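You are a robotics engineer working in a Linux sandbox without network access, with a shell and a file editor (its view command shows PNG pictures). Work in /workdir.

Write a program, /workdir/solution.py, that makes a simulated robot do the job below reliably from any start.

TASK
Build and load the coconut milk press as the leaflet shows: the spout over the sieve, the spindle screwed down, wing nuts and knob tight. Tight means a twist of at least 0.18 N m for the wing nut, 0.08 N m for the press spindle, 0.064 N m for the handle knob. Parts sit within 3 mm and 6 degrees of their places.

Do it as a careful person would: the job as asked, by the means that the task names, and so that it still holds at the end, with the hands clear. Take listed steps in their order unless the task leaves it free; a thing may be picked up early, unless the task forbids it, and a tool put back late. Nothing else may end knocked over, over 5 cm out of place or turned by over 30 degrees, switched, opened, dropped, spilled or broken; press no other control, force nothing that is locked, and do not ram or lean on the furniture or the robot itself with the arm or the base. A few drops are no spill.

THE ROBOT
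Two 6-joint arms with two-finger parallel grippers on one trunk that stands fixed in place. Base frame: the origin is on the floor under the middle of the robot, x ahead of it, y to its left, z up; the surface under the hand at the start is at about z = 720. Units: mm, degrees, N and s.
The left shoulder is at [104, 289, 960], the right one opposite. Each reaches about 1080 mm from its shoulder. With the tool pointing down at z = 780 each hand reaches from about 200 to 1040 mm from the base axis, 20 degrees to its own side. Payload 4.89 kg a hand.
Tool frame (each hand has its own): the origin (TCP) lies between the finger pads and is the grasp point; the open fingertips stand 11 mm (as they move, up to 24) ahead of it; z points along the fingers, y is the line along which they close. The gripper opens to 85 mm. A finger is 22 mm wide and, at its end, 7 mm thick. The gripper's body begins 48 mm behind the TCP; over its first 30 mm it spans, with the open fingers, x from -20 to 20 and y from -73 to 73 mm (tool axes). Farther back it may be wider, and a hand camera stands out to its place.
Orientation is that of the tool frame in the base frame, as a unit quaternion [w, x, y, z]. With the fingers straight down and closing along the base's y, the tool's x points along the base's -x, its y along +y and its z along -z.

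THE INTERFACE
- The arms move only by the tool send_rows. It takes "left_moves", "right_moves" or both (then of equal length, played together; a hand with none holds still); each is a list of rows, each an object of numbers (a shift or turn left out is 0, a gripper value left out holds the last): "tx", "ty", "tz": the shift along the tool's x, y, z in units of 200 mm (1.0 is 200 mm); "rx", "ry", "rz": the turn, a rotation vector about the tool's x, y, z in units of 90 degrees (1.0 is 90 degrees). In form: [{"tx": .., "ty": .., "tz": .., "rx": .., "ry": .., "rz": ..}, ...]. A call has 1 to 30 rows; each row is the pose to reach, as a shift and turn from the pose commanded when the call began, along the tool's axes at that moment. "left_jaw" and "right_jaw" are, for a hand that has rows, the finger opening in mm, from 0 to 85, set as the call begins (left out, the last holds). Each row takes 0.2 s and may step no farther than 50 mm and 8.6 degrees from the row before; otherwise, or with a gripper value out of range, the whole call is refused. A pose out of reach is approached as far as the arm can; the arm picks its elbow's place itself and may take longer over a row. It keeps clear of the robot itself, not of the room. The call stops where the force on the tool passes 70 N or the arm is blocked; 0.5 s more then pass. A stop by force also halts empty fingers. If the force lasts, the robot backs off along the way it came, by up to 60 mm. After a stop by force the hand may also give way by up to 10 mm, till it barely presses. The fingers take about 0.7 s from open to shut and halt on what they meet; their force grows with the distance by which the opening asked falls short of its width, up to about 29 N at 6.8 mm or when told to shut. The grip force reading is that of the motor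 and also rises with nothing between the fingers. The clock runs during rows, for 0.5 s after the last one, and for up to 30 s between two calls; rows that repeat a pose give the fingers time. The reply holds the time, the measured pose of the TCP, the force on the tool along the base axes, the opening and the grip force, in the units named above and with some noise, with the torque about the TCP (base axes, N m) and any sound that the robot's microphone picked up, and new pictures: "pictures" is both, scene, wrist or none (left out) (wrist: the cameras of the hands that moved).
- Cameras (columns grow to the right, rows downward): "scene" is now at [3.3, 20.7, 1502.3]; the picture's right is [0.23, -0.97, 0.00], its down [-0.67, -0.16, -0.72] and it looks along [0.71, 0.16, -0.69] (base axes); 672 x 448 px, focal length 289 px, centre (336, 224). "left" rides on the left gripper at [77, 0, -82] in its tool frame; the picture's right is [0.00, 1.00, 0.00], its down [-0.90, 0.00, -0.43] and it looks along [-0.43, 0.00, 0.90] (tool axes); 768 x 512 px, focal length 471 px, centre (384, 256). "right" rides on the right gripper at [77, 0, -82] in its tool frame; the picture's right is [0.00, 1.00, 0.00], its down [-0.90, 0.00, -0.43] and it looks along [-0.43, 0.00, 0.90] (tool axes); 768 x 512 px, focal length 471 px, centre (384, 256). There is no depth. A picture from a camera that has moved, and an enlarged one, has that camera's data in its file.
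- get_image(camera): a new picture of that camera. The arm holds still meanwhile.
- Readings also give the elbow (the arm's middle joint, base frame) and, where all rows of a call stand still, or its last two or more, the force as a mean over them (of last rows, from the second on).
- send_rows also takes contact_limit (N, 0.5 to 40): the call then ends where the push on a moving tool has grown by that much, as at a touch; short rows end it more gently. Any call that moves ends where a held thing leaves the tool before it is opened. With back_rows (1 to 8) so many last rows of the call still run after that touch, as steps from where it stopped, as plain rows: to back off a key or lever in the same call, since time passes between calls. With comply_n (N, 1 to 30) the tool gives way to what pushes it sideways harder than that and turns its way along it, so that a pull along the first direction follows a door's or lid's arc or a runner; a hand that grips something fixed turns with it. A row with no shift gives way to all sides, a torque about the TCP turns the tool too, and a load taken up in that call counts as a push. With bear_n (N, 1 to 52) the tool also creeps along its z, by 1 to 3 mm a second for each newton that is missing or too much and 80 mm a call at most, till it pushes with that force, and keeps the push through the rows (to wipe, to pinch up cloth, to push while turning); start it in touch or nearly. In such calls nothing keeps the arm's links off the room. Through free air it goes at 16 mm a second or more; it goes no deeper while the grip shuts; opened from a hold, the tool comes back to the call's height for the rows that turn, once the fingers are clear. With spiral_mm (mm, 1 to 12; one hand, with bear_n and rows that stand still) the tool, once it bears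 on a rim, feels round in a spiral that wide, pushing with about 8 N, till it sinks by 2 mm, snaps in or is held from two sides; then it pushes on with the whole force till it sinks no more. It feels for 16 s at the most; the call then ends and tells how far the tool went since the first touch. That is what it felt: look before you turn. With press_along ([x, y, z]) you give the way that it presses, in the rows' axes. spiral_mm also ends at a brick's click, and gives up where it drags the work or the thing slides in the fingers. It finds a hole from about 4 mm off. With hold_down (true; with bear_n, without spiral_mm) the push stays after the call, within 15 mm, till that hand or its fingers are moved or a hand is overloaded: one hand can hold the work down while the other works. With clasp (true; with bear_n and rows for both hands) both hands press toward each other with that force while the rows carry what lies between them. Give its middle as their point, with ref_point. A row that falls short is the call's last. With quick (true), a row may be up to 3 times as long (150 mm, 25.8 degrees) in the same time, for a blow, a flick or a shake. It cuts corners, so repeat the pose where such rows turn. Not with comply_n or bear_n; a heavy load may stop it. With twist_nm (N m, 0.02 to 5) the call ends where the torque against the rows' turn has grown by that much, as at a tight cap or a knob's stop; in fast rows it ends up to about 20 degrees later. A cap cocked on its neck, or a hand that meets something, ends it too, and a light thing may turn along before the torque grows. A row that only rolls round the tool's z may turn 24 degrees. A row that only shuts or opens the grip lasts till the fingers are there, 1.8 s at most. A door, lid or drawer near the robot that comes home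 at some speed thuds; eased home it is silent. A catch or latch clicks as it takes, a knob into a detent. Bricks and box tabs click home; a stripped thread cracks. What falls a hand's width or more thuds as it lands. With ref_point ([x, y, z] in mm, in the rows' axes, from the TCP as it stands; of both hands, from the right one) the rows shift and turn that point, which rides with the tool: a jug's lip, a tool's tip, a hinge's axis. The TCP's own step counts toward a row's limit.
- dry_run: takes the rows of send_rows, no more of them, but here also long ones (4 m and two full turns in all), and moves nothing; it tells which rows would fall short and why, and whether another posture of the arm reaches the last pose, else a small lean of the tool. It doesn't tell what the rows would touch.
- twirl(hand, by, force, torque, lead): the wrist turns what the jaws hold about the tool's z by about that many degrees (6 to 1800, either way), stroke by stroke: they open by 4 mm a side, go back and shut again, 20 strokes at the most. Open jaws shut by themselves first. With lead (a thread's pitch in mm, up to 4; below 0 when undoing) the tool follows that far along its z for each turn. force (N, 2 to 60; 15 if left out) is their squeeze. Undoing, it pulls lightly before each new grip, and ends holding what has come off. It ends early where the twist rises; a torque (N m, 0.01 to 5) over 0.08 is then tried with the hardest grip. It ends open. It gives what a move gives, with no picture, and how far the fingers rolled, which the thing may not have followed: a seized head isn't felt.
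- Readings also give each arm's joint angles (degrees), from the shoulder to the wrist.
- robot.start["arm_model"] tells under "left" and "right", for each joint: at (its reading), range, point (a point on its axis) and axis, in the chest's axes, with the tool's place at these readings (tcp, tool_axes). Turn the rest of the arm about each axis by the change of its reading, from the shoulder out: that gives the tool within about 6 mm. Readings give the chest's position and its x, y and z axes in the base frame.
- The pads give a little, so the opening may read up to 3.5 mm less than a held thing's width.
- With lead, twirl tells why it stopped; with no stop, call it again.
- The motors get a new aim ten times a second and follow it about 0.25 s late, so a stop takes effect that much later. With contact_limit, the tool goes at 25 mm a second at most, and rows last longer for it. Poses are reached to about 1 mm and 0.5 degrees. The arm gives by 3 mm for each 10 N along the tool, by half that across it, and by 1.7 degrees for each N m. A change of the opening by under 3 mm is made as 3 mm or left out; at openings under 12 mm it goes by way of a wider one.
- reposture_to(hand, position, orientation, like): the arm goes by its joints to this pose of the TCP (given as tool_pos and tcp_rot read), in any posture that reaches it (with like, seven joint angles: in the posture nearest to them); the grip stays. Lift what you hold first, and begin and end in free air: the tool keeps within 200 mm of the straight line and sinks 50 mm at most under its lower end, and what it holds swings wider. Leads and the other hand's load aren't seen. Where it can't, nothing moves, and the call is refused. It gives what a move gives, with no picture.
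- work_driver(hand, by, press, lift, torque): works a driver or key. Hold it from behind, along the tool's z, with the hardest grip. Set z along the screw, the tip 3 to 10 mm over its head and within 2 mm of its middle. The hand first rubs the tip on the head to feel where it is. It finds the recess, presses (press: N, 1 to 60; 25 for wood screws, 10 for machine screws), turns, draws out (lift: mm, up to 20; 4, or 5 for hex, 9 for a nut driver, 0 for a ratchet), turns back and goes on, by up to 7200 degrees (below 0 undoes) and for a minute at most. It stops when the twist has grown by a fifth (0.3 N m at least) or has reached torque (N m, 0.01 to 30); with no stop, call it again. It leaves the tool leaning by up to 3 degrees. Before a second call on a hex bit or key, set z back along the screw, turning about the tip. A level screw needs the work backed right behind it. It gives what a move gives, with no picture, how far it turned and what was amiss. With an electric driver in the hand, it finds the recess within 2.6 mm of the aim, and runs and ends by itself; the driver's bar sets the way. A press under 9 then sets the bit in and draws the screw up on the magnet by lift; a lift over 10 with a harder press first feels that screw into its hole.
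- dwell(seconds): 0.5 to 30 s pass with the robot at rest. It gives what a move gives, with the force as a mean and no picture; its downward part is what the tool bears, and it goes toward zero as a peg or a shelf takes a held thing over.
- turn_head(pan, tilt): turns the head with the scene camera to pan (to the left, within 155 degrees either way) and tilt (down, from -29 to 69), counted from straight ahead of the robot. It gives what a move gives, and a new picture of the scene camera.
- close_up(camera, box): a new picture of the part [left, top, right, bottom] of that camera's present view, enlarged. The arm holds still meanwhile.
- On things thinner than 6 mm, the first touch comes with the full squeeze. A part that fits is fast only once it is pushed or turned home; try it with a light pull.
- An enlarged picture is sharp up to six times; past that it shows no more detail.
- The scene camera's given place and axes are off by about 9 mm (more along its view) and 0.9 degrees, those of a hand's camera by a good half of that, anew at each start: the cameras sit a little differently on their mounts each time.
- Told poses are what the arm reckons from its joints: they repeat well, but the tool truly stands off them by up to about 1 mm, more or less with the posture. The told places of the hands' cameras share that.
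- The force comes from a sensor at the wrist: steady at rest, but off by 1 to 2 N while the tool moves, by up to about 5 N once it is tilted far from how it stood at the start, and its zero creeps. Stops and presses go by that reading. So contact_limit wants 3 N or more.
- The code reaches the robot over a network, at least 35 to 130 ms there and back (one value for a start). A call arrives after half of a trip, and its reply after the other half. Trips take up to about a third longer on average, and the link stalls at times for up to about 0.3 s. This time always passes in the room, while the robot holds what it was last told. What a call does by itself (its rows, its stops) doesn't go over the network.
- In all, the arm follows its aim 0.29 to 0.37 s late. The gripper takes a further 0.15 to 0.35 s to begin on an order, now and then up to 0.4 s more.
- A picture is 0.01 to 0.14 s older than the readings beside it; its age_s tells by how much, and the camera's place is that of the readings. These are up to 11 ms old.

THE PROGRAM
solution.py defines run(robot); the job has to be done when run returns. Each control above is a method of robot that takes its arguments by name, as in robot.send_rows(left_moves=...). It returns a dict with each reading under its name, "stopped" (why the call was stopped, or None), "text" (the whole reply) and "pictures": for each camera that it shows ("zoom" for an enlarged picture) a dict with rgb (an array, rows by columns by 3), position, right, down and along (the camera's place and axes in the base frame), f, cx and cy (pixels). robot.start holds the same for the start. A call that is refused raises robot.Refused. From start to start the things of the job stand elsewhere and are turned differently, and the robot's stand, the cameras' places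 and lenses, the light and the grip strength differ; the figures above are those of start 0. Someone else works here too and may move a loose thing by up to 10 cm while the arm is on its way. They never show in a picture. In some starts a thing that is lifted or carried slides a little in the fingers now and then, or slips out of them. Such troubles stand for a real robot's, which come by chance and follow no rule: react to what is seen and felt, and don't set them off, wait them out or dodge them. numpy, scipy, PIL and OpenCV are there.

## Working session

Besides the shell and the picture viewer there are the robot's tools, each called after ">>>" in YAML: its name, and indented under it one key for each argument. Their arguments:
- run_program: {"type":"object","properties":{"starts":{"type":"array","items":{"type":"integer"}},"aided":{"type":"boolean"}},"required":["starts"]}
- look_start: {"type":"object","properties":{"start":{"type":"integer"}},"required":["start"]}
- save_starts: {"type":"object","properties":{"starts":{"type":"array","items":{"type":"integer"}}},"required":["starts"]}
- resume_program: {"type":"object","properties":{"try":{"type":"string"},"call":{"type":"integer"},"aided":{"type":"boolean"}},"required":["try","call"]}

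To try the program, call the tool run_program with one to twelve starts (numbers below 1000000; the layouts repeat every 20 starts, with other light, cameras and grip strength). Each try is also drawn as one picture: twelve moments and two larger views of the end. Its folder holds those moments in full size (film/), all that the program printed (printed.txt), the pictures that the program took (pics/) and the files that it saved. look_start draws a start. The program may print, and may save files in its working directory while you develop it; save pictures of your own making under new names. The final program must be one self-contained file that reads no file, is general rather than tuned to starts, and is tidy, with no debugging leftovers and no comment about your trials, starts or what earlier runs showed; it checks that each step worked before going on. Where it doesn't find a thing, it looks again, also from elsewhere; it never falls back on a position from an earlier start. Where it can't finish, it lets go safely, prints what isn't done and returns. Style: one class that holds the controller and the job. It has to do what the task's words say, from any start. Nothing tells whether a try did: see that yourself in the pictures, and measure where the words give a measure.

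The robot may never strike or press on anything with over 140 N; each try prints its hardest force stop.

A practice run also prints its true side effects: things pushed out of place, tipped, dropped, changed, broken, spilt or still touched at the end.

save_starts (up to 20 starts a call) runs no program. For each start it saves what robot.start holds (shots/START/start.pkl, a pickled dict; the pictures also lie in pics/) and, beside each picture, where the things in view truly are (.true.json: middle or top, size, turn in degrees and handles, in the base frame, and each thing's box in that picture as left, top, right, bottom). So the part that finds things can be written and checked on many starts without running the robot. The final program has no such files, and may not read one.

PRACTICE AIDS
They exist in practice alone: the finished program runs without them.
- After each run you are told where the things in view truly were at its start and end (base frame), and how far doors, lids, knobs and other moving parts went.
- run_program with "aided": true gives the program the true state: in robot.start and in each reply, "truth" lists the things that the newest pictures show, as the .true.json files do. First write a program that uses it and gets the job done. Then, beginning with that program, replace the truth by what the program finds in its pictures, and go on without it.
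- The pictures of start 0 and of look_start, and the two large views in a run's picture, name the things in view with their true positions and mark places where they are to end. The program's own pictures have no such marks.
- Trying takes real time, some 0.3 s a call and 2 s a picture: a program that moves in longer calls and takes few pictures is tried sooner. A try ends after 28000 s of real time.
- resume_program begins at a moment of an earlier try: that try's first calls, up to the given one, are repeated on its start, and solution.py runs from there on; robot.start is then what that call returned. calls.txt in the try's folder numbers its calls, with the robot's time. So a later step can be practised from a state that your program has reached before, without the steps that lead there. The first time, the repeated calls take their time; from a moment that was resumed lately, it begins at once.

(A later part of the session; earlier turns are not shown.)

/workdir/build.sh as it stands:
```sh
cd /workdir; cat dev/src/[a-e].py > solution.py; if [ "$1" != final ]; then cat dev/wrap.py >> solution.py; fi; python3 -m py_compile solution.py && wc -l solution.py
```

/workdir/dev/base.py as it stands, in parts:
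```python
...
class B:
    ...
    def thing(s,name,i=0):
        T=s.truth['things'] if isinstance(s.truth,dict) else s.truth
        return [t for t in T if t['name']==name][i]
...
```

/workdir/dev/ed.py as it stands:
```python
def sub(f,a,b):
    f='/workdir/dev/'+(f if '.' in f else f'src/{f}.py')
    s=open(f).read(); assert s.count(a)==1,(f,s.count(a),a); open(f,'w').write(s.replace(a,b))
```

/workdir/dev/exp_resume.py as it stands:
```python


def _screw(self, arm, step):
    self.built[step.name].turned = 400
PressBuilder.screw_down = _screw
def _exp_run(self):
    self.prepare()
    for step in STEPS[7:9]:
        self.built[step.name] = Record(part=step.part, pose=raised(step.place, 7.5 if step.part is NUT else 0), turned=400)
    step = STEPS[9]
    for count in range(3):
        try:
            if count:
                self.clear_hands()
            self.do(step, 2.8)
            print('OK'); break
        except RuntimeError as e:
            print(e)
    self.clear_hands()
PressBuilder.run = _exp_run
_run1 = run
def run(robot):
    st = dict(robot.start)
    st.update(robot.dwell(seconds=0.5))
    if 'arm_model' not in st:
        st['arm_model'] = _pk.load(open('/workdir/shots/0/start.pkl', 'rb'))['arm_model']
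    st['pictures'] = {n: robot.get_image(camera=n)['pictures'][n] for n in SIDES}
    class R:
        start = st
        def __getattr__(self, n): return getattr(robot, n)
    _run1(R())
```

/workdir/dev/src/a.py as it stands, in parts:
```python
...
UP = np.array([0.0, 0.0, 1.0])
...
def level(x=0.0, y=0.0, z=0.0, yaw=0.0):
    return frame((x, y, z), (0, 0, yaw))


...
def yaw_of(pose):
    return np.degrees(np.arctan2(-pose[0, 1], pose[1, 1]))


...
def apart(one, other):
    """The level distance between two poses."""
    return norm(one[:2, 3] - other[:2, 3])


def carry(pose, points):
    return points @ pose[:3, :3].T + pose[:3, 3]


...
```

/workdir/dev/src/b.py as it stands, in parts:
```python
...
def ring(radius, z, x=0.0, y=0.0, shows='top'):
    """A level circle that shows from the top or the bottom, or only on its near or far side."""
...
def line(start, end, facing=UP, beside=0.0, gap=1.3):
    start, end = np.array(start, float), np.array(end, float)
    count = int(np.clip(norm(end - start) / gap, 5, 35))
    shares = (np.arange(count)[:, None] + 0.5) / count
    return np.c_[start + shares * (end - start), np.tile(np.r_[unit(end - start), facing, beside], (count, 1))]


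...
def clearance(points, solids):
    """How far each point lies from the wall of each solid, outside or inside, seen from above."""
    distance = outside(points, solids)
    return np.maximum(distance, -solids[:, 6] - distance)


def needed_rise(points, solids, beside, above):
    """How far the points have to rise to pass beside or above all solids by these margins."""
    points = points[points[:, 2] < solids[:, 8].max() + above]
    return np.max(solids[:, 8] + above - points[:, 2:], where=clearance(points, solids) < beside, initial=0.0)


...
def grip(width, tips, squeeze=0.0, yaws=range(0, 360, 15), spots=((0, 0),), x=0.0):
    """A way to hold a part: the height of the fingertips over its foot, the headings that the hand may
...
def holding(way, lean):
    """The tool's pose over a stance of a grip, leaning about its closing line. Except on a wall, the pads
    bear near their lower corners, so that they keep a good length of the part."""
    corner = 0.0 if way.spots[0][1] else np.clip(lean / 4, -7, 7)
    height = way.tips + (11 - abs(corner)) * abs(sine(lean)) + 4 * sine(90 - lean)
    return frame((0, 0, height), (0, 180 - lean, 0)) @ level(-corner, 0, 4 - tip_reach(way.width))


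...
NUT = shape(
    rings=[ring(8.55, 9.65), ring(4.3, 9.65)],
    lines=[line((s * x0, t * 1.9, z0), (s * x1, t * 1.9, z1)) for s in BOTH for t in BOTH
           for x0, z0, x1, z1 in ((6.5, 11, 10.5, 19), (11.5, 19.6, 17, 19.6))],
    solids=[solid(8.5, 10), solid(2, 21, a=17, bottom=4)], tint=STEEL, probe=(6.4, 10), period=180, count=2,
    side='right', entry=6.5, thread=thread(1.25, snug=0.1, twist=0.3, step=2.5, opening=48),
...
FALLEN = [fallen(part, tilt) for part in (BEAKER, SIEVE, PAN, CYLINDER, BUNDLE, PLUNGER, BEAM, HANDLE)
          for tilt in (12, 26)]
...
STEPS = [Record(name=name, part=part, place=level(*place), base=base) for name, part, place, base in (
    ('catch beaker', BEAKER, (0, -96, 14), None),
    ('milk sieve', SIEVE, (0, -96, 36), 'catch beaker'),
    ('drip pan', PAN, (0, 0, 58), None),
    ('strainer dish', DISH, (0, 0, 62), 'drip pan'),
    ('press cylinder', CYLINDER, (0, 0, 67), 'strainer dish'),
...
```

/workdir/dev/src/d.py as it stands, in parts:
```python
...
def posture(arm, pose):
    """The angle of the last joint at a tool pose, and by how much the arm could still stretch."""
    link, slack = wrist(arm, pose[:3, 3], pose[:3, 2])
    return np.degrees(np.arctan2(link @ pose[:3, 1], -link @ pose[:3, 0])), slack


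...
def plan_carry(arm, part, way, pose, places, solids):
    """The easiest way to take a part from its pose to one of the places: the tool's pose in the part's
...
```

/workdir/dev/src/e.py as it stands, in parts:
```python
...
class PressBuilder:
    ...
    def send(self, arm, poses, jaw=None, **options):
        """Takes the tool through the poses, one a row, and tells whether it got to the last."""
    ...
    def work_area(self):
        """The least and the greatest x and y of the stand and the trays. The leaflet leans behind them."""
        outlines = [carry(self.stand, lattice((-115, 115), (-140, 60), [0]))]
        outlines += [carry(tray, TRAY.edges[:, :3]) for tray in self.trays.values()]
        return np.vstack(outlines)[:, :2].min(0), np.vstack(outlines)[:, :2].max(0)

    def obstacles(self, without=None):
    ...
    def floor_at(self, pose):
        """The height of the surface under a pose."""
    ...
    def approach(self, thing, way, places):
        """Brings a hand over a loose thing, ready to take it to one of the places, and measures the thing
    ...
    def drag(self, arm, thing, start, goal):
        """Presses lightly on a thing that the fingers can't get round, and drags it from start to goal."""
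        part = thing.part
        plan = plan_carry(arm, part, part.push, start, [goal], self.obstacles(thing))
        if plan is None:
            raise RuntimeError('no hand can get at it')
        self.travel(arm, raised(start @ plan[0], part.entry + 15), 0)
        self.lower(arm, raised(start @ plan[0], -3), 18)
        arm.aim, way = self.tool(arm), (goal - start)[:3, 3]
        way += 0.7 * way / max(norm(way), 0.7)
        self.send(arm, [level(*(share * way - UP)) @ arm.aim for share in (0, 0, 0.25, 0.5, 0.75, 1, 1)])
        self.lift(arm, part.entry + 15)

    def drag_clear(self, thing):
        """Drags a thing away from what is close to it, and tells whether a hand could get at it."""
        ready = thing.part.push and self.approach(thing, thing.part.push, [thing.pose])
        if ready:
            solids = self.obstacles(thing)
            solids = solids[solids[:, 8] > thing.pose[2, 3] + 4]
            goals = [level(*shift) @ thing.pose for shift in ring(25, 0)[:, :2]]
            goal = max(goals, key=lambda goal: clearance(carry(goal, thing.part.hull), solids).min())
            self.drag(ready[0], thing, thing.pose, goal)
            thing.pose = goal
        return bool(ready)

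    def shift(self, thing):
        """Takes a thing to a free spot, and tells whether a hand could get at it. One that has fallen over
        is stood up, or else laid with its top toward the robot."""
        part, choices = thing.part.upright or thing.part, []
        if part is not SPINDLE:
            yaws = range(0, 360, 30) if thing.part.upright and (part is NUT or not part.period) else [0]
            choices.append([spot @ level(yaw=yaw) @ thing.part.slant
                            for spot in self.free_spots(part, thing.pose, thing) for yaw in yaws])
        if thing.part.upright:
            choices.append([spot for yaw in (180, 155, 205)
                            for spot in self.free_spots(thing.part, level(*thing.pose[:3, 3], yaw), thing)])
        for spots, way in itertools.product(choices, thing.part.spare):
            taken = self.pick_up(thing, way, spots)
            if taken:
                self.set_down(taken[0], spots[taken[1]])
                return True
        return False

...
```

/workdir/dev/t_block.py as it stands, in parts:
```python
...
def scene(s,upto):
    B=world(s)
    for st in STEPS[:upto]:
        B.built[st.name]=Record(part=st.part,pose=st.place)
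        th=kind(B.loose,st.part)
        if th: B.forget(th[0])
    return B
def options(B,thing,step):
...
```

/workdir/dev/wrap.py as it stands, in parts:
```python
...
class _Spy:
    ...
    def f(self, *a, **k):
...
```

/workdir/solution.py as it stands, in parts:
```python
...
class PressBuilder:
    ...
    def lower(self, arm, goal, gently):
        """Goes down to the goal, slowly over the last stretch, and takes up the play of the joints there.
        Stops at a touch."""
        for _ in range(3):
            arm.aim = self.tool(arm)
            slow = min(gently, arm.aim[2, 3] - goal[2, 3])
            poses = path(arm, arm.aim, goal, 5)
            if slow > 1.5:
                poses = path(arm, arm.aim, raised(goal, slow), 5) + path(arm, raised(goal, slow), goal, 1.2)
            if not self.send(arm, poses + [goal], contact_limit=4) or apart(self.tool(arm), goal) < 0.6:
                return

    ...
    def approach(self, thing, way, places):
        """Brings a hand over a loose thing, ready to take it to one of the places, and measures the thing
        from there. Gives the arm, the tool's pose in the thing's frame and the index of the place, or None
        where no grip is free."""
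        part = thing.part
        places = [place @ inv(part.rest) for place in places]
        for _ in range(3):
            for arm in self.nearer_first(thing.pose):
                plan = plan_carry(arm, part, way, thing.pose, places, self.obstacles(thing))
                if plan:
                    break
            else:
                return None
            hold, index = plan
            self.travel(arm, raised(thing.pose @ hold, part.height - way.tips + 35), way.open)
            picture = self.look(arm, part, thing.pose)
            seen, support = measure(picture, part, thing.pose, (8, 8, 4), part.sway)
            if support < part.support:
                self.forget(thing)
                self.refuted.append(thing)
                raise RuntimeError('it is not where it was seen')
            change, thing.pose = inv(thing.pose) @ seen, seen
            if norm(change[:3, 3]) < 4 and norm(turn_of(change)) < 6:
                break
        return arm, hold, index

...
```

```bash
cd /workdir/dev; cat > t_nb2.py <<'E'
from t_block import *
N=[f for f in FALLEN if f.upright is NUT]
for s,shape_,pose in ((12,N[0],level(824,-252,724,-53)),(4,N[1],level(703,-227,724,29)),(7,N[2],level(850,-207,724,-39)),(9,N[2],level(855,-196,724,-121)),(13,N[2],level(729,-171,720,146))):
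    B=scene(s,9); B.loose=[t for t in B.loose if t.part is not NUT]; so=B.obstacles(); way=shape_.grip; arm=B.arms['right']
    print('case',s,B.floor_at(pose), 'tray',B.trays['right'][:2,3].round(),round(yaw_of(B.trays['right'])))
    for st in way.stances[:1]:
      for lean in (0,-42,36):
        P=pose@st@holding(way,lean); pts=carry(P,way.points)
        print('  ',lean,np.round(posture(arm,P)),[(i,so[i,[0,1,5,8]].round().tolist(),round(float(needed_rise(pts,so[i:i+1],2.5,1.5)),1)) for i in range(len(so)) if needed_rise(pts,so[i:i+1],2.5,1.5)>0])
E
python3 t_nb2.py
```

```text
case 12 724.0 tray [ 799. -293.] -95
   0 [ 56. 146.] [(10, [789.0, -253.0, 13.0, 742.0], 17.0)]
   -42 [38. 45.] [(10, [789.0, -253.0, 13.0, 742.0], 12.1)]
   36 [ 61. 191.] [(7, [800.0, -208.0, 14.0, 783.0], 5.9), (8, [800.0, -208.0, 7.0, 794.0], 16.9), (9, [800.0, -208.0, 3.0, 805.0], 27.9), (10, [789.0, -253.0, 13.0, 742.0], 9.7)]
case 4 724.0 tray [ 798. -346.] -90
   0 [-24. 258.] [(4, [798.0, -346.0, 12.0, 732.0], 7.0)]
   -42 [-14.  65.] [(4, [798.0, -346.0, 12.0, 732.0], 7.0), (7, [793.0, -261.0, 14.0, 783.0], 19.1), (8, [793.0, -261.0, 7.0, 794.0], 18.9), (9, [793.0, -261.0, 3.0, 805.0], 24.4)]
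   36 [-25. 386.] [(4, [798.0, -346.0, 12.0, 732.0], 7.0)]
case 7 724.0 tray [ 697. -255.] -105
   0 [ 45. 109.] [(4, [697.0, -255.0, 12.0, 732.0], 7.5), (32, [1015.0, 15.0, 0.0, 990.0], 37.6)]
   -42 [ 29. -20.] [(4, [697.0, -255.0, 12.0, 732.0], 7.5), (32, [1015.0, 15.0, 0.0, 990.0], 243.3)]
   36 [ 47. 177.] [(4, [697.0, -255.0, 12.0, 732.0], 7.5)]
case 9 724.0 tray [ 809. -282.] -88
   0 [127. 101.] [(7, [801.0, -197.0, 14.0, 783.0], 20.6), (8, [801.0, -197.0, 7.0, 794.0], 31.6)]
   -42 [124. 207.] [(7, [801.0, -197.0, 14.0, 783.0], 39.6), (8, [801.0, -197.0, 7.0, 794.0], 47.3), (9, [801.0, -197.0, 3.0, 805.0], 58.3), (11, [801.0, -197.0, 16.0, 746.0], 8.2)]
   36 [141. -24.] [(12, [872.0, 4.0, 0.0, 778.0], 18.9), (18, [875.0, -84.0, 7.0, 885.0], 72.1), (19, [875.0, -84.0, 4.0, 915.0], 98.8), (29, [872.0, 4.0, 0.0, 901.0], 91.3)]
case 13 720.0 tray [ 700. -354.] -98
   0 [-136.  215.] [(12, [778.0, -85.0, 0.0, 778.0], 57.5), (14, [778.0, -85.0, 58.0, 782.0], 23.6), (22, [778.0, -85.0, 52.0, 804.0], 45.6), (24, [778.0, -85.0, 41.0, 801.0], 42.6), (25, [778.0, -85.0, 36.0, 853.0], 94.6), (26, [778.0, -85.0, 28.0, 823.0], 64.6), (27, [778.0, -85.0, 32.0, 831.0], 72.6), (29, [778.0, -85.0, 0.0, 901.0], 142.6)]
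   -42 [-134.  284.] [(12, [778.0, -85.0, 0.0, 778.0], 57.5), (14, [778.0, -85.0, 58.0, 782.0], 39.3), (18, [690.0, -91.0, 7.0, 885.0], 97.7), (19, [690.0, -91.0, 4.0, 915.0], 127.7), (22, [778.0, -85.0, 52.0, 804.0], 61.3), (24, [778.0, -85.0, 41.0, 801.0], 58.3), (25, [778.0, -85.0, 36.0, 853.0], 105.9), (26, [778.0, -85.0, 28.0, 823.0], 58.0), (27, [778.0, -85.0, 32.0, 831.0], 79.4), (29, [778.0, -85.0, 0.0, 901.0], 158.3)]
   36 [-149.  105.] [(12, [778.0, -85.0, 0.0, 778.0], 56.4), (14, [778.0, -85.0, 58.0, 782.0], 36.1), (22, [778.0, -85.0, 52.0, 804.0], 58.1), (24, [778.0, -85.0, 41.0, 801.0], 47.3), (25, [778.0, -85.0, 36.0, 853.0], 95.3), (27, [778.0, -85.0, 32.0, 831.0], 69.4), (32, [1042.0, -85.0, 0.0, 990.0], 42.8)]
```

```bash
cd /workdir/dev; python3 - <<'E'
from ed import sub
sub('e',"""        for _ in range(3):
            thing, self.astray""","""        for _ in range(5):
            thing, self.astray""")
sub('e',"""                break
        self.refuted.append(thing)
        raise RuntimeError('no hand can get at it')
""","""                self.refuted.append(thing)
                break
        raise RuntimeError('no hand can get at it')
""")
sub('exp_resume.py',"range(3)","range(2)")
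E
cd ..; bash build.sh; cat dev/exp_resume.py >> solution.py
```

```text
1639 solution.py
```

>>> resume_program:
  try: "047_start152"
  call: 129
  aided: true

```text
start 152: the program ran to its end; ended at 691 s after 98 calls; force stops 0; side effects: none; picture: runs/050_start152/film.png
truly, at the start (base frame, mm): press stand middle [860.0, 3.0, 817.0], turned -97.0 degrees; catch beaker middle [698.0, 200.0, 742.0], turned -88.0 degrees; milk sieve middle [788.0, 204.0, 734.0], turned -88.0 degrees; drip pan middle [845.0, 351.0, 737.0], turned -88.0 degrees; strainer dish middle [877.0, 223.0, 733.0], turned -88.0 degrees; press cylinder middle [698.0, 365.0, 757.0], turned -88.0 degrees; coconut bundle middle [740.0, 282.0, 742.0], turned -88.0 degrees; wooden plunger middle [715.0, -211.0, 744.0], turned -95.0 degrees; cross beam middle [903.0, -301.0, 732.0], turned -95.0 degrees; turning handle middle [823.0, -352.0, 729.0], turned 60.0 degrees; wing nut middle [667.0, -294.0, 734.0], turned -143.0 degrees; wing nut middle [711.0, -411.0, 734.0], turned 17.0 degrees; press spindle middle [800.0, -208.0, 765.0], turned -95.0 degrees; handle knob middle [789.0, -253.0, 733.0], turned 160.0 degrees; teal spindle tray middle [799.0, -293.0, 733.0], turned -95.0 degrees; teal press tray middle [789.0, 289.0, 726.0], turned -88.0 degrees
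truly, at the end (base frame, mm): press stand middle [860.0, 3.0, 817.0], turned -97.0 degrees; catch beaker middle [698.0, 200.0, 742.0], turned -88.0 degrees; milk sieve middle [788.0, 204.0, 734.0], turned -88.0 degrees; drip pan middle [845.0, 351.0, 737.0], turned -88.0 degrees; strainer dish middle [877.0, 223.0, 733.0], turned -88.0 degrees; press cylinder middle [698.0, 365.0, 757.0], turned -88.0 degrees; coconut bundle middle [740.0, 282.0, 742.0], turned -88.0 degrees; wooden plunger middle [715.0, -211.0, 744.0], turned -95.0 degrees; cross beam middle [900.0, -2.0, 893.0], turned 83.0 degrees; turning handle middle [823.0, -352.0, 729.0], turned 60.0 degrees; wing nut middle [911.0, 85.0, 919.0], turned 39.0 degrees; wing nut middle [820.0, -244.0, 732.0], turned 37.0 degrees; press spindle middle [800.0, -208.0, 765.0], turned -95.0 degrees; handle knob middle [788.0, -253.0, 733.0], turned 159.0 degrees; teal spindle tray middle [799.0, -293.0, 733.0], turned -95.0 degrees
no hand can get at it
no hand can get at it
```

```bash
cd /workdir; sed -n '/DO second/,$p' runs/050_start152/log.txt | cut -c1-220 | head -40
```

```text
  30  289.3 DO second wing nut
  30  289.3  FETCH second wing nut
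  30  289.3   FIND
  30  289.3    SURVEY
  30  289.3     PARK left
  31  293.8      > l 9 {'left_jaw': 85.0} [560.2 560.5 1079.0] j7=-31 w=85.2 F[-0.2 -0.4 -0.1] T[0.06 -0.04 0.01] 
  32  296.4     > r 9 {'right_jaw': 85.0} [756.2 -294.7 1030.6] j7=0 w=85.2 F[0.3 -0.7 0.0] T[0.10 0.02 0.00] 
  33  296.4     > get_image right
  33  296.4    loose plunger (715.0 -211.1 724.0 y-0.0 t0.0) knob (788.6 -253.5 724.0 y-0.0 t0.0) handle (822.9 -352.5 724.0 y61.4 t0.0) spindle (800.7 -208.3 724.0 y-26.0 t0.0) tray (798.5 -294.5 720.0 y85.4 t0.0)
  33  296.4    SURVEY
  34  302.3     > r 18 {'right_jaw': 85.0} [831.1 -267.6 1030.8] j7=142 w=85.2 F[0.3 -0.7 0.2] T[0.07 0.04 0.03] 
  35  302.3     > get_image right
  35  302.3    loose handle (822.9 -352.3 724.0 y60.3 t0.0) plunger (714.8 -211.1 724.0 y-0.0 t0.0) knob (788.2 -253.4 724.0 y-0.0 t0.0) spindle (800.2 -208.2 724.0 y25.3 t0.0) tray (798.7 -294.7 720.0 y85.5 t0.0)
  35  302.3    LOOK_CLOSER wing nut
  36  326.7     > r 19 {'right_jaw': 85.0} [824.4 -242.9 882.5] j7=0 w=85.2 F[0.5 0.0 0.8] T[-0.02 0.08 0.02] 
  37  326.7     > get_image right
  37  326.7    closer at (825.0 -250.4 725.0 y-53.0 t0.0) wing nut rest 90 margin 0.33 TRUE (820.0 -244.0 718.0 y37.0 t0.0) tilt 90
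  37  326.7       seen rest 90 (824.5 -250.6 722.4 y-52.8 t0.0) margin 0.37 score 0.27
  37  326.7       seen rest 90 (824.5 -250.6 722.4 y-53.0 t0.0) margin 0.37 score 0.17
  37  326.7       seen rest 90 (831.0 -250.8 709.1 y-49.3 t0.0) margin 0.09 score -0.11
  37  326.7   found wing nut rest 90 (824.5 -250.6 722.4 y-52.8 t0.0) margin 0.37 TRUE (820.0 -244.0 718.0 y37.0 t0.0) tilt 90
  37  326.7   SHIFT wing nut
  37  326.7    PICK_UP wing nut
  37  326.7     APPROACH wing nut
  37  326.7    PICK_UP wing nut
  37  326.7     APPROACH wing nut
  37  326.7   DRAG_CLEAR wing nut
  37  326.7    APPROACH wing nut
  37  326.7   !! fetch no hand can get at it
  37  326.7  !! do no hand can get at it
  37  326.7 CLEAR_HANDS
  38  336.3  > r 9 {'contact_limit': 9} [824.7 -243.1 922.0] j7=0 w=85.2 F[1.0 -0.7 -0.2] T[0.09 0.15 0.01] 
  38  336.3 DO second wing nut
  38  336.3  FETCH second wing nut
  38  336.3   FIND
  38  336.3    SURVEY
  39  338.1     > r 5 {'right_jaw': 85.0} [755.4 -294.8 1030.9] j7=-0 w=85.2 F[0.8 -0.2 0.2] T[0.03 0.11 0.01] 
  40  338.1     > get_image right
  40  338.1    loose plunger (714.8 -211.1 724.0 y-0.0 t0.0) knob (784.8 -255.0 724.0 y-0.0 t0.0) spindle (800.3 -208.1 724.0 y26.1 t0.0) handle (822.5 -352.5 724.0 y61.6 t0.0) tray (798.2 -294.6 720.0 y85.4 t0.0)
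  40  338.1    SURVEY
```

```bash
cd /workdir/dev; python3 - <<'E'
from ed import sub
s=open('src/e.py').read()
a=s.index("    def drag_clear(self"); b=s.index("    def shift(self")
s=s[:a]+'''    def open_ground(self, thing):
        """A near pose with room for the hand to which a thing can slide in a straight line."""
        part, solids, goals = thing.part, self.obstacles(thing), []
        solids = solids[solids[:, 8] > thing.pose[2, 3] + 4]
        hands = [carry(stance @ holding(part.grip, 0), part.grip.points) for stance in part.grip.stances[::3]]

        def room(pose):
            return clearance(carry(pose, part.hull), solids).min()

        def cost(pose):
            blocked = min(needed_rise(carry(pose, hand), solids, 10, 0) for hand in hands)
            return blocked + apart(pose, thing.pose) / 20 + apart(pose, level(*pose[:2, 3].clip(*self.work_area())))

        for heading in ring(1, 0)[:, :2]:
            way = (level(*distance * heading) @ thing.pose for distance in range(15, 100, 15))
            goals += itertools.takewhile(lambda goal: room(goal) > min(room(thing.pose), 5), way)
        return min(goals, key=cost, default=thing.pose)

    def drag_clear(self, thing):
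        """Drags a thing away from what is close to it, and tells whether a hand could get at it."""
        ready = thing.part.push and self.approach(thing, thing.part.push, [thing.pose @ thing.part.rest])
        if ready:
            start, thing.pose = thing.pose, self.open_ground(thing)
            self.drag(ready[0], thing, start, thing.pose)
        return bool(ready)

'''+s[b:]
open('src/e.py','w').write(s)
sub('e',"""        self.send(arm, [level(*(share * way - UP)) @ arm.aim for share in (0, 0, 0.25, 0.5, 0.75, 1, 1)])
""","""        shares = np.r_[0, np.linspace(0, 1, 5 + int(norm(way) / 8)), 1]
        self.send(arm, [level(*(share * way - UP)) @ arm.aim for share in shares])
""")
sub('exp_resume.py',"range(2)","range(1)")
E
cat > t_nb.py <<'E'
from t_block import *
N=[f for f in FALLEN if f.upright is NUT]
for s,shape_,pose in ((12,N[0],level(824,-252,724,-53)),(4,N[1],level(703,-227,724,29)),(7,N[2],level(850,-207,724,-39)),(9,N[2],level(855,-196,724,-121)),(13,N[2],level(729,-171,720,146))):
    B=scene(s,9); B.loose=[t for t in B.loose if t.part is not NUT]; th=Record(part=shape_,pose=pose)
    for k in range(2):
        t0=time.time(); g=B.open_ground(th); dt=time.time()-t0
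        ok=bool(plan_carry(B.arms['right'],shape_,shape_.push,th.pose,[g],B.obstacles()))
        d=(g-th.pose)[:2,3].round(); th.pose=g
        t0=time.time(); o=options(B,th,STEPS[9]); print(s,d,ok,o,'%.1f %.1f'%(dt,time.time()-t0))
        if any(x[-1]!='-' for x in o): break
E
python3 t_nb.py
```

```text
12 [  7. -13.] True ['96:r36', '24:r6'] 0.2 4.0
4 [  5. -30.] True ['96:r36', '24:r0'] 0.2 3.5
7 [-30.   5.] True ['96:-', '24:r0'] 0.2 1.7
9 [30.  5.] True ['96:-', '24:r0'] 0.3 1.8
13 [ 53. -27.] True ['96:-', '24:-'] 0.1 1.8
13 [30.  5.] True ['96:-', '24:-'] 0.2 1.4
```

```bash
cd /workdir/dev; sed -i 's/for distance in range(15, 100, 15))/for distance in range(15, 200, 15))/' src/e.py; python3 t_nb.py; cd ..; bash build.sh; cat dev/exp_resume.py >> solution.py
```

```text
12 [  7. -13.] True ['96:r36', '24:r6'] 0.3 4.0
4 [  5. -30.] True ['96:r36', '24:r0'] 0.3 2.9
7 [-30.   5.] True ['96:-', '24:r0'] 0.2 1.7
9 [30.  5.] True ['96:-', '24:r0'] 0.3 2.0
13 [ 53. -27.] True ['96:-', '24:-'] 0.2 1.8
13 [30.  5.] True ['96:-', '24:-'] 0.2 1.4
1654 solution.py
```

>>> resume_program:
  try: "047_start152"
  call: 129
  aided: true

```text
start 152: the program ran to its end; ended at 585 s after 101 calls; force stops 0; side effects: none; picture: runs/051_start152/film.png
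truly, at the start (base frame, mm): press stand middle [860.0, 3.0, 817.0], turned -97.0 degrees; catch beaker middle [698.0, 200.0, 742.0], turned -88.0 degrees; milk sieve middle [788.0, 204.0, 734.0], turned -88.0 degrees; drip pan middle [845.0, 351.0, 737.0], turned -88.0 degrees; strainer dish middle [877.0, 223.0, 733.0], turned -88.0 degrees; press cylinder middle [698.0, 365.0, 757.0], turned -88.0 degrees; coconut bundle middle [740.0, 282.0, 742.0], turned -88.0 degrees; wooden plunger middle [715.0, -211.0, 744.0], turned -95.0 degrees; cross beam middle [903.0, -301.0, 732.0], turned -95.0 degrees; turning handle middle [823.0, -352.0, 729.0], turned 60.0 degrees; wing nut middle [667.0, -294.0, 734.0], turned -143.0 degrees; wing nut middle [711.0, -411.0, 734.0], turned 17.0 degrees; press spindle middle [800.0, -208.0, 765.0], turned -95.0 degrees; handle knob middle [789.0, -253.0, 733.0], turned 160.0 degrees; teal spindle tray middle [799.0, -293.0, 733.0], turned -95.0 degrees; teal press tray middle [789.0, 289.0, 726.0], turned -88.0 degrees
truly, at the end (base frame, mm): press stand middle [860.0, 3.0, 817.0], turned -97.0 degrees; catch beaker middle [698.0, 200.0, 742.0], turned -88.0 degrees; milk sieve middle [788.0, 204.0, 734.0], turned -88.0 degrees; drip pan middle [845.0, 351.0, 737.0], turned -88.0 degrees; strainer dish middle [877.0, 223.0, 733.0], turned -88.0 degrees; press cylinder middle [698.0, 365.0, 757.0], turned -88.0 degrees; coconut bundle middle [740.0, 282.0, 742.0], turned -88.0 degrees; wooden plunger middle [716.0, -211.0, 744.0], turned -94.0 degrees; cross beam middle [900.0, -2.0, 893.0], turned 83.0 degrees; turning handle middle [825.0, -351.0, 729.0], turned 60.0 degrees; wing nut middle [911.0, 85.0, 919.0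], turned 39.0 degrees; wing nut middle [816.0, -312.0, 731.0], turned -144.0 degrees; press spindle middle [802.0, -207.0, 765.0], turned -94.0 degrees; handle knob middle [790.0, -253.0, 733.0], turned 160.0 degrees; teal spindle tray middle [800.0, -292.0, 733.0], turned -94.0 degrees
the fingers did not close on it
```

```bash
cd /workdir; sed -n '/DO second/,$p' runs/051_start152/log.txt | grep -v "get_image\|close_up\|SURVEY\|loose\|FOLLOW" | cut -c1-200 | head -90
```

```text
  30  287.4 DO second wing nut
  30  287.4  FETCH second wing nut
  30  287.4   FIND
  30  287.4     PARK left
  31  292.3      > l 9 {'left_jaw': 85.0} [561.3 559.9 1079.9] j7=-31 w=85.2 F[-0.3 -0.2 -0.2] T[0.04 -0.08 0.01] 
  32  294.9     > r 9 {'right_jaw': 85.0} [756.6 -294.4 1030.3] j7=0 w=85.2 F[0.4 -0.7 -0.6] T[0.09 0.04 0.03] 
  34  301.0     > r 18 {'right_jaw': 85.0} [831.1 -267.8 1031.7] j7=142 w=85.2 F[0.2 -0.8 0.5] T[0.09 0.01 0.02] 
  35  301.0    LOOK_CLOSER wing nut
  36  326.7     > r 19 {'right_jaw': 85.0} [824.5 -243.7 881.6] j7=0 w=85.2 F[0.3 0.1 0.6] T[-0.04 0.05 0.02] 
  37  326.7    closer at (825.1 -250.3 724.2 y-53.1 t0.0) wing nut rest 90 margin 0.34 TRUE (820.0 -244.0 718.0 y37.0 t0.0) tilt 90
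  37  326.7       seen rest 90 (824.8 -250.7 722.1 y-52.9 t0.0) margin 0.35 score 0.25
  37  326.7       seen rest 90 (825.2 -250.6 720.8 y-53.0 t0.0) margin 0.35 score 0.15
  37  326.7       seen rest 90 (832.0 -250.8 706.2 y-49.6 t0.0) margin 0.08 score -0.12
  37  326.7   found wing nut rest 90 (824.8 -250.7 722.1 y-52.9 t0.0) margin 0.35 TRUE (820.0 -244.0 718.0 y37.0 t0.0) tilt 90
  37  326.7   SHIFT wing nut
  37  326.7    PICK_UP wing nut
  37  326.7     APPROACH wing nut
  37  326.7    PICK_UP wing nut
  37  326.7     APPROACH wing nut
  37  326.7   DRAG_CLEAR wing nut
  37  326.7    APPROACH wing nut
  38  335.8     > r 10 {'right_jaw': 10.0} [819.4 -243.4 798.2] j7=71 w=9.2 F[0.7 -0.5 -0.4] T[0.08 0.11 0.01] 
  39  335.8     measure wing nut FALLEN90 exp (824.8 -250.7 722.1 y-52.9 t0.0) got (824.6 -250.7 721.5 y-53.0 t1.7) sup 0.55 TRUE (820.0 -244.0 718.0 y37.0 t0.0) tilt 90
  39  335.8    DRAG right wing nut
  40  338.6     > r 2 {'right_jaw': 0.0} [820.8 -245.0 785.0] j7=71 w=0.0 F[0.2 0.1 0.1] T[-0.01 0.04 0.04] 
  41  342.9     > r 19 {'contact_limit': 4} [820.4 -245.2 763.9] j7=71 w=0.0 F[0.8 0.0 1.3] T[-0.01 0.10 0.03] STOP row 19 (right hand): the force on the tool changed by as much as
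  42  345.2     > r 8  [831.1 -256.5 762.5] j7=70 w=0.0 F[1.0 0.4 0.6] T[-0.06 0.14 0.03] 
  43  347.0     > r 5 {'contact_limit': 9} [831.3 -256.2 783.9] j7=70 w=0.0 F[1.0 0.1 0.2] T[-0.02 0.14 0.02] 
  43  347.0   FIND
  44  349.8     > r 10 {'right_jaw': 85.0} [756.8 -294.4 1031.5] j7=0 w=85.2 F[1.1 0.4 -0.2] T[-0.06 0.19 -0.01] 
  46  355.8     > r 18 {'right_jaw': 85.0} [831.8 -267.5 1030.2] j7=142 w=85.2 F[0.3 -0.2 0.3] T[0.02 0.03 0.03] 
  47  355.8    LOOK_CLOSER wing nut
  48  383.3     > r 19 {'right_jaw': 85.0} [824.5 -243.5 882.4] j7=0 w=85.2 F[1.1 -1.4 0.1] T[0.19 0.16 0.04] 
  49  383.3    closer at (825.0 -250.7 724.4 y-53.3 t0.0) wing nut rest 90 margin 0.33 TRUE (820.0 -244.0 718.0 y37.0 t0.0) tilt 90
  49  383.3       seen rest 90 (824.7 -250.6 722.2 y-53.4 t0.0) margin 0.35 score 0.25
  49  383.3       seen rest 90 (825.0 -250.6 721.0 y-53.4 t0.0) margin 0.35 score 0.15
  49  383.3       seen rest 90 (832.5 -250.8 704.3 y-50.4 t0.0) margin 0.05 score -0.15
  49  383.3   found wing nut rest 90 (824.7 -250.6 722.2 y-53.4 t0.0) margin 0.35 TRUE (820.0 -244.0 718.0 y37.0 t0.0) tilt 90
  49  383.3   SHIFT wing nut
  49  383.3    PICK_UP wing nut
  49  383.3     APPROACH wing nut
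  49  383.3    PICK_UP wing nut
  49  383.3     APPROACH wing nut
  49  383.3   DRAG_CLEAR wing nut
  49  383.3    APPROACH wing nut
  50  392.2     > r 8 {'right_jaw': 10.0} [820.3 -244.3 798.2] j7=56 w=9.6 F[0.9 -1.0 0.9] T[0.15 0.12 0.02] 
  51  392.2     measure wing nut FALLEN90 exp (824.7 -250.6 722.2 y-53.4 t0.0) got (824.2 -250.3 723.0 y-53.0 t2.0) sup 0.47 TRUE (820.0 -244.0 718.0 y37.0 t0.0) tilt 90
  51  392.2    DRAG right wing nut
  52  394.6     > r 3 {'right_jaw': 0.0} [820.8 -244.5 785.7] j7=71 w=0.0 F[0.9 0.2 -0.2] T[-0.03 0.13 0.04] 
  53  399.1     > r 19 {'contact_limit': 4} [820.2 -244.0 764.0] j7=71 w=0.0 F[1.2 0.3 1.2] T[-0.04 0.16 0.04] STOP row 19 (right hand): the force on the tool changed by as much as
  54  401.5     > r 8  [831.6 -254.7 762.4] j7=70 w=0.0 F[0.8 -0.3 -0.7] T[0.03 0.13 0.00] 
  55  403.2     > r 5 {'contact_limit': 9} [831.4 -254.6 784.7] j7=70 w=0.0 F[0.9 -0.8 0.3] T[0.11 0.13 -0.01] 
  55  403.2   FIND
  56  406.0     > r 10 {'right_jaw': 85.0} [755.9 -295.2 1030.7] j7=-0 w=85.2 F[1.2 0.2 -0.4] T[-0.03 0.18 0.01] 
  58  412.4     > r 18 {'right_jaw': 85.0} [831.5 -267.5 1030.9] j7=142 w=85.2 F[0.6 -0.4 -0.2] T[0.04 0.09 0.02] 
  59  412.4    LOOK_CLOSER wing nut
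  60  441.8     > r 19 {'right_jaw': 85.0} [825.0 -242.8 882.0] j7=0 w=85.2 F[0.4 -0.6 -0.9] T[0.09 0.07 0.05] 
  61  441.8    closer at (825.0 -250.3 724.6 y-53.9 t0.0) wing nut rest 90 margin 0.34 TRUE (820.0 -244.0 718.0 y36.0 t0.0) tilt 90
  61  441.8       seen rest 90 (824.6 -250.8 721.9 y-53.9 t0.0) margin 0.36 score 0.26
  61  441.8       seen rest 90 (824.5 -250.7 722.3 y-53.9 t0.0) margin 0.36 score 0.16
  61  441.8       seen rest 90 (829.8 -249.9 712.0 y-46.0 t0.0) margin 0.01 score -0.09
  61  441.8       seen rest 90 (830.9 -251.1 709.0 y-50.0 t0.0) margin 0.09 score -0.11
  61  441.8   found wing nut rest 90 (824.6 -250.8 721.9 y-53.9 t0.0) margin 0.36 TRUE (820.0 -244.0 718.0 y36.0 t0.0) tilt 90
  61  441.8   SHIFT wing nut
  61  441.8    PICK_UP wing nut
  61  441.8     APPROACH wing nut
  61  441.8    PICK_UP wing nut
  61  441.8     APPROACH wing nut
  61  441.8   DRAG_CLEAR wing nut
  61  441.8    APPROACH wing nut
  62  451.1     > r 10 {'right_jaw': 10.0} [819.6 -243.7 798.2] j7=72 w=9.6 F[0.8 -0.4 -0.1] T[0.05 0.11 0.02] 
  63  451.1     measure wing nut FALLEN90 exp (824.6 -250.8 721.9 y-53.9 t0.0) got (824.6 -250.8 721.5 y-53.9 t2.1) sup 0.52 TRUE (820.0 -244.0 718.0 y36.0 t0.0) tilt 90
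  63  451.1    DRAG right wing nut
  64  453.6     > r 3 {'right_jaw': 0.0} [820.9 -245.3 784.2] j7=86 w=0.0 F[0.1 0.0 0.5] T[0.01 0.02 0.03] 
  65  458.0     > r 19 {'contact_limit': 4} [821.2 -245.4 763.9] j7=86 w=0.0 F[1.1 0.0 1.0] T[0.00 0.17 0.05] STOP row 19 (right hand): the force on the tool changed by as much as
  66  460.4     > r 8  [828.5 -260.0 762.8] j7=85 w=0.0 F[1.5 -0.8 2.1] T[0.06 0.19 0.03] 
  67  462.1     > r 5 {'contact_limit': 9} [827.9 -259.8 783.7] j7=85 w=0.0 F[1.6 0.0 -1.1] T[0.00 0.23 0.02] 
  67  462.1   FIND
  68  465.3     > r 12 {'right_jaw': 85.0} [755.9 -293.7 1031.4] j7=-0 w=85.2 F[1.2 -0.2 -1.9] T[0.03 0.17 0.00] 
  70  471.3     > r 18 {'right_jaw': 85.0} [831.4 -268.0 1031.2] j7=142 w=85.2 F[0.9 0.0 -0.8] T[-0.01 0.13 0.02] 
  71  471.3    LOOK_CLOSER wing nut
  72  497.2     > r 19 {'right_jaw': 85.0} [826.2 -247.6 882.1] j7=0 w=85.2 F[1.2 -0.2 0.0] T[0.02 0.15 0.03] 
  73  497.2    closer at (825.6 -253.6 725.6 y-47.5 t0.0) wing nut rest 121 margin 0.11 TRUE (821.0 -249.0 718.0 y41.0 t0.0) tilt 121
  73  497.2       seen rest 121 (824.3 -254.0 726.6 y-48.8 t0.0) margin 0.26 score 0.16
  73  497.2       seen rest 121 (824.3 -254.1 726.5 y-49.0 t0.0) margin 0.26 score 0.06
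  73  497.2   found wing nut rest 121 (824.3 -254.0 726.6 y-48.8 t0.0) margin 0.26 TRUE (821.0 -249.0 718.0 y41.0 t0.0) tilt 121
  73  497.2   SHIFT wing nut
  73  497.2    PICK_UP wing nut
  73  497.2     APPROACH wing nut
  73  497.2    PICK_UP wing nut
```

```bash
cd /workdir; sed -n '/DO second/,$p' runs/051_start152/log.txt | grep -v "get_image\|close_up\|SURVEY\|loose\|FOLLOW" | cut -c1-200 | tail -n +91 | grep -v "PICK_UP\|APPROACH\|seen rest"; ls runs/051_start152/ov | tail -4
```

```text
  74  506.7      > r 17 {'right_jaw': 47.0} [823.9 -252.2 806.0] j7=-125 w=47.2 F[1.2 -0.4 -0.2] T[0.04 0.12 -0.01] 
  75  506.7      measure wing nut FALLEN121 exp (824.3 -254.0 726.6 y-48.8 t0.0) got (825.7 -254.1 724.1 y-48.6 t2.2) sup 0.64 TRUE (821.0 -249.0 718.0 y41.0 t0.0) tilt 121
  76  508.3     > r 2  [823.4 -252.9 774.6] j7=-126 w=47.2 F[0.4 -0.7 -0.1] T[0.08 0.03 0.00] 
  77  510.8     > r 9 {'contact_limit': 4} [823.8 -251.8 751.8] j7=-126 w=47.2 F[0.7 -1.8 0.0] T[0.25 0.08 0.02] 
  78  512.8     > r 1 {'right_jaw': 0.0} [823.8 -251.8 751.8] j7=-126 w=38.0 F[0.7 -1.8 0.0] T[0.24 0.08 0.03] 
  79  514.8     > r 6 {'contact_limit': 9} [824.1 -251.9 779.5] j7=-126 w=38.0 F[1.0 -0.5 0.2] T[0.08 0.12 -0.04] 
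  79  514.8    SET_DOWN right
  80  520.6     > r 25  [798.7 -315.3 781.9] j7=19 w=38.0 F[0.5 0.1 -0.6] T[-0.02 0.13 0.06] 
  80  520.6     MEASURE_HELD right
  81  520.6      measure wing nut FALLEN0 exp (811.0 -320.8 766.3 y65.5 t120.7) got (811.0 -320.9 767.7 y68.4 t121.8) sup 0.80 TRUE (803.0 -317.0 749.0 y-115.0 t0.0) tilt 122
  81  520.6     held [-17.4 0.1 9.2] [-31.3 31.0 -87.8]
  82  522.1     > r 2  [799.0 -315.2 778.7] j7=22 w=38.0 F[0.4 0.8 0.2] T[-0.11 0.08 0.08] 
  83  525.3     > r 13 {'contact_limit': 4} [799.1 -315.2 752.1] j7=22 w=38.0 F[1.9 0.5 0.4] T[-0.06 0.27 0.12] STOP row 13 (right hand): the force on the tool changed by as much as
  84  526.6     > r 1 {'right_jaw': 47.0} [799.1 -315.2 752.1] j7=22 w=46.8 F[1.7 0.3 -0.4] T[-0.05 0.27 0.10] 
  85  528.8     > r 7 {'contact_limit': 9} [799.2 -315.0 783.0] j7=22 w=46.8 F[0.7 0.7 -0.7] T[-0.10 0.18 0.08] 
  85  528.8   FIND
  86  531.0     > r 7 {'right_jaw': 85.0} [755.7 -295.0 1030.9] j7=-0 w=84.8 F[1.7 -0.8 -0.9] T[0.12 0.24 0.00] 
  88  537.0     > r 18 {'right_jaw': 85.0} [831.8 -267.8 1031.1] j7=142 w=84.8 F[0.6 -0.2 -0.8] T[0.02 0.10 0.01] 
  89  537.0    LOOK_CLOSER wing nut
  90  563.1     > r 18 {'right_jaw': 85.0} [808.8 -319.2 882.0] j7=-0 w=84.8 F[1.8 -0.5 -0.5] T[0.06 0.26 0.01] 
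  91  563.1    closer at (797.2 -315.0 724.1 y152.3 t0.0) wing nut rest 121 margin 0.34 TRUE (803.0 -318.0 718.0 y-116.0 t0.0) tilt 121
  91  563.1   found wing nut rest 121 (796.6 -315.0 724.8 y153.7 t0.0) margin 0.36 TRUE (803.0 -318.0 718.0 y-116.0 t0.0) tilt 121
  91  563.1   SHIFT wing nut
  92  575.0      > r 21 {'right_jaw': 47.0} [789.8 -311.7 803.4] j7=-156 w=46.8 F[0.7 -1.4 0.5] T[0.22 0.08 0.09] 
  93  575.0      measure wing nut FALLEN121 exp (796.6 -315.0 724.8 y153.7 t0.0) got (797.0 -315.1 725.4 y153.8 t0.2) sup 0.70 TRUE (803.0 -318.0 718.0 y-116.0 t0.0) tilt 121
  94  576.5     > r 2  [790.0 -311.5 775.1] j7=-156 w=46.8 F[0.1 -1.2 0.0] T[0.15 -0.04 0.09] 
  95  579.0     > r 9 {'contact_limit': 4} [790.0 -311.7 752.4] j7=-156 w=46.8 F[0.7 -1.1 -0.1] T[0.16 0.02 0.05] 
  96  580.8     > r 1 {'right_jaw': 0.0} [789.6 -311.7 753.2] j7=-156 w=0.0 F[0.2 -1.8 2.6] T[0.14 0.06 0.08] 
  97  582.5     > r 1 {'right_jaw': 47.0} [790.1 -312.1 752.5] j7=-156 w=46.8 F[0.8 -1.7 -0.1] T[0.21 0.03 0.11] 
  97  582.5     !! pick_up the fingers did not close on it
  97  582.5    !! shift the fingers did not close on it
  97  582.5   !! fetch the fingers did not close on it
  97  582.5  !! do the fingers did not close on it
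  97  582.5 CLEAR_HANDS
  98  585.1  > r 9 {'contact_limit': 9} [790.1 -312.0 792.2] j7=-156 w=46.8 F[1.4 -2.1 -0.7] T[0.23 0.03 0.09] 
  98  585.1 END cpu 167
0063_nut.jpg
0075_nut.jpg
0081_nut.jpg
0093_nut.jpg
```

```bash
cd /workdir/runs; for b in $(ls | cut -d_ -f1 | sort -u); do n=$(ls -d ${b}_* | wc -l); if ! grep -qs "DROP" ${b}_*/printed.txt; then s=$(grep -h "slipped\|shifted in" ${b}_*/printed.txt | sed 's/: it slipped.*//; s/: it has shifted.*/(shift)/' | tr '\n' ','); ok=$(grep -l "is built" ${b}_*/printed.txt | wc -l); [ $n -ge 4 ] && echo "$b n=$n ok=$ok  $s"; fi; done 2>/dev/null; grep -h -B6 "Not done" 04[0-2]_*/printed.txt | cut -c1-120 | tail -30
```

```text
021 n=12 ok=0  
023 n=10 ok=0  
030 n=6 ok=4  
031 n=6 ok=5  turning handle,turning handle(shift),turning handle,
033 n=6 ok=6  strainer dish,
034 n=12 ok=9  plunger,catch beaker,
036 n=4 ok=0  
041 n=12 ok=10  press spindle,plunger,turning handle,press cylinder,strainer dish,
042 n=12 ok=11  press cylinder,first wing nut,press spindle(shift),strainer dish,turning handle,
046 n=12 ok=12  coconut bundle,turning handle,turning handle,
048 n=12 ok=12  strainer dish,
press spindle: it does not go into its place
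press spindle: it is not where it was seen
press spindle: it does not go into its place
press spindle: it does not go into its place
press spindle: it does not go into its place
press spindle: it is not where it was seen
Not done: press spindle, turning handle, handle knob
--
press spindle: it binds after 2.4 turns
press spindle: it binds after 3.4 turns
press spindle: it binds after 3.6 turns
press spindle: it binds after 3.7 turns
press spindle: it binds after 4.3 turns
press spindle: it binds after 4.5 turns
Not done: press spindle, turning handle, handle knob
--
strainer dish: no hand can get at it
strainer dish: it is not to be seen
strainer dish: no hand can get at it
strainer dish: no hand can get at it
strainer dish: no hand can get at it
strainer dish: it is not to be seen
Not done: strainer dish, press cylinder, coconut bundle, plunger, cross beam, first wing nut, second wing nut, press spi
```

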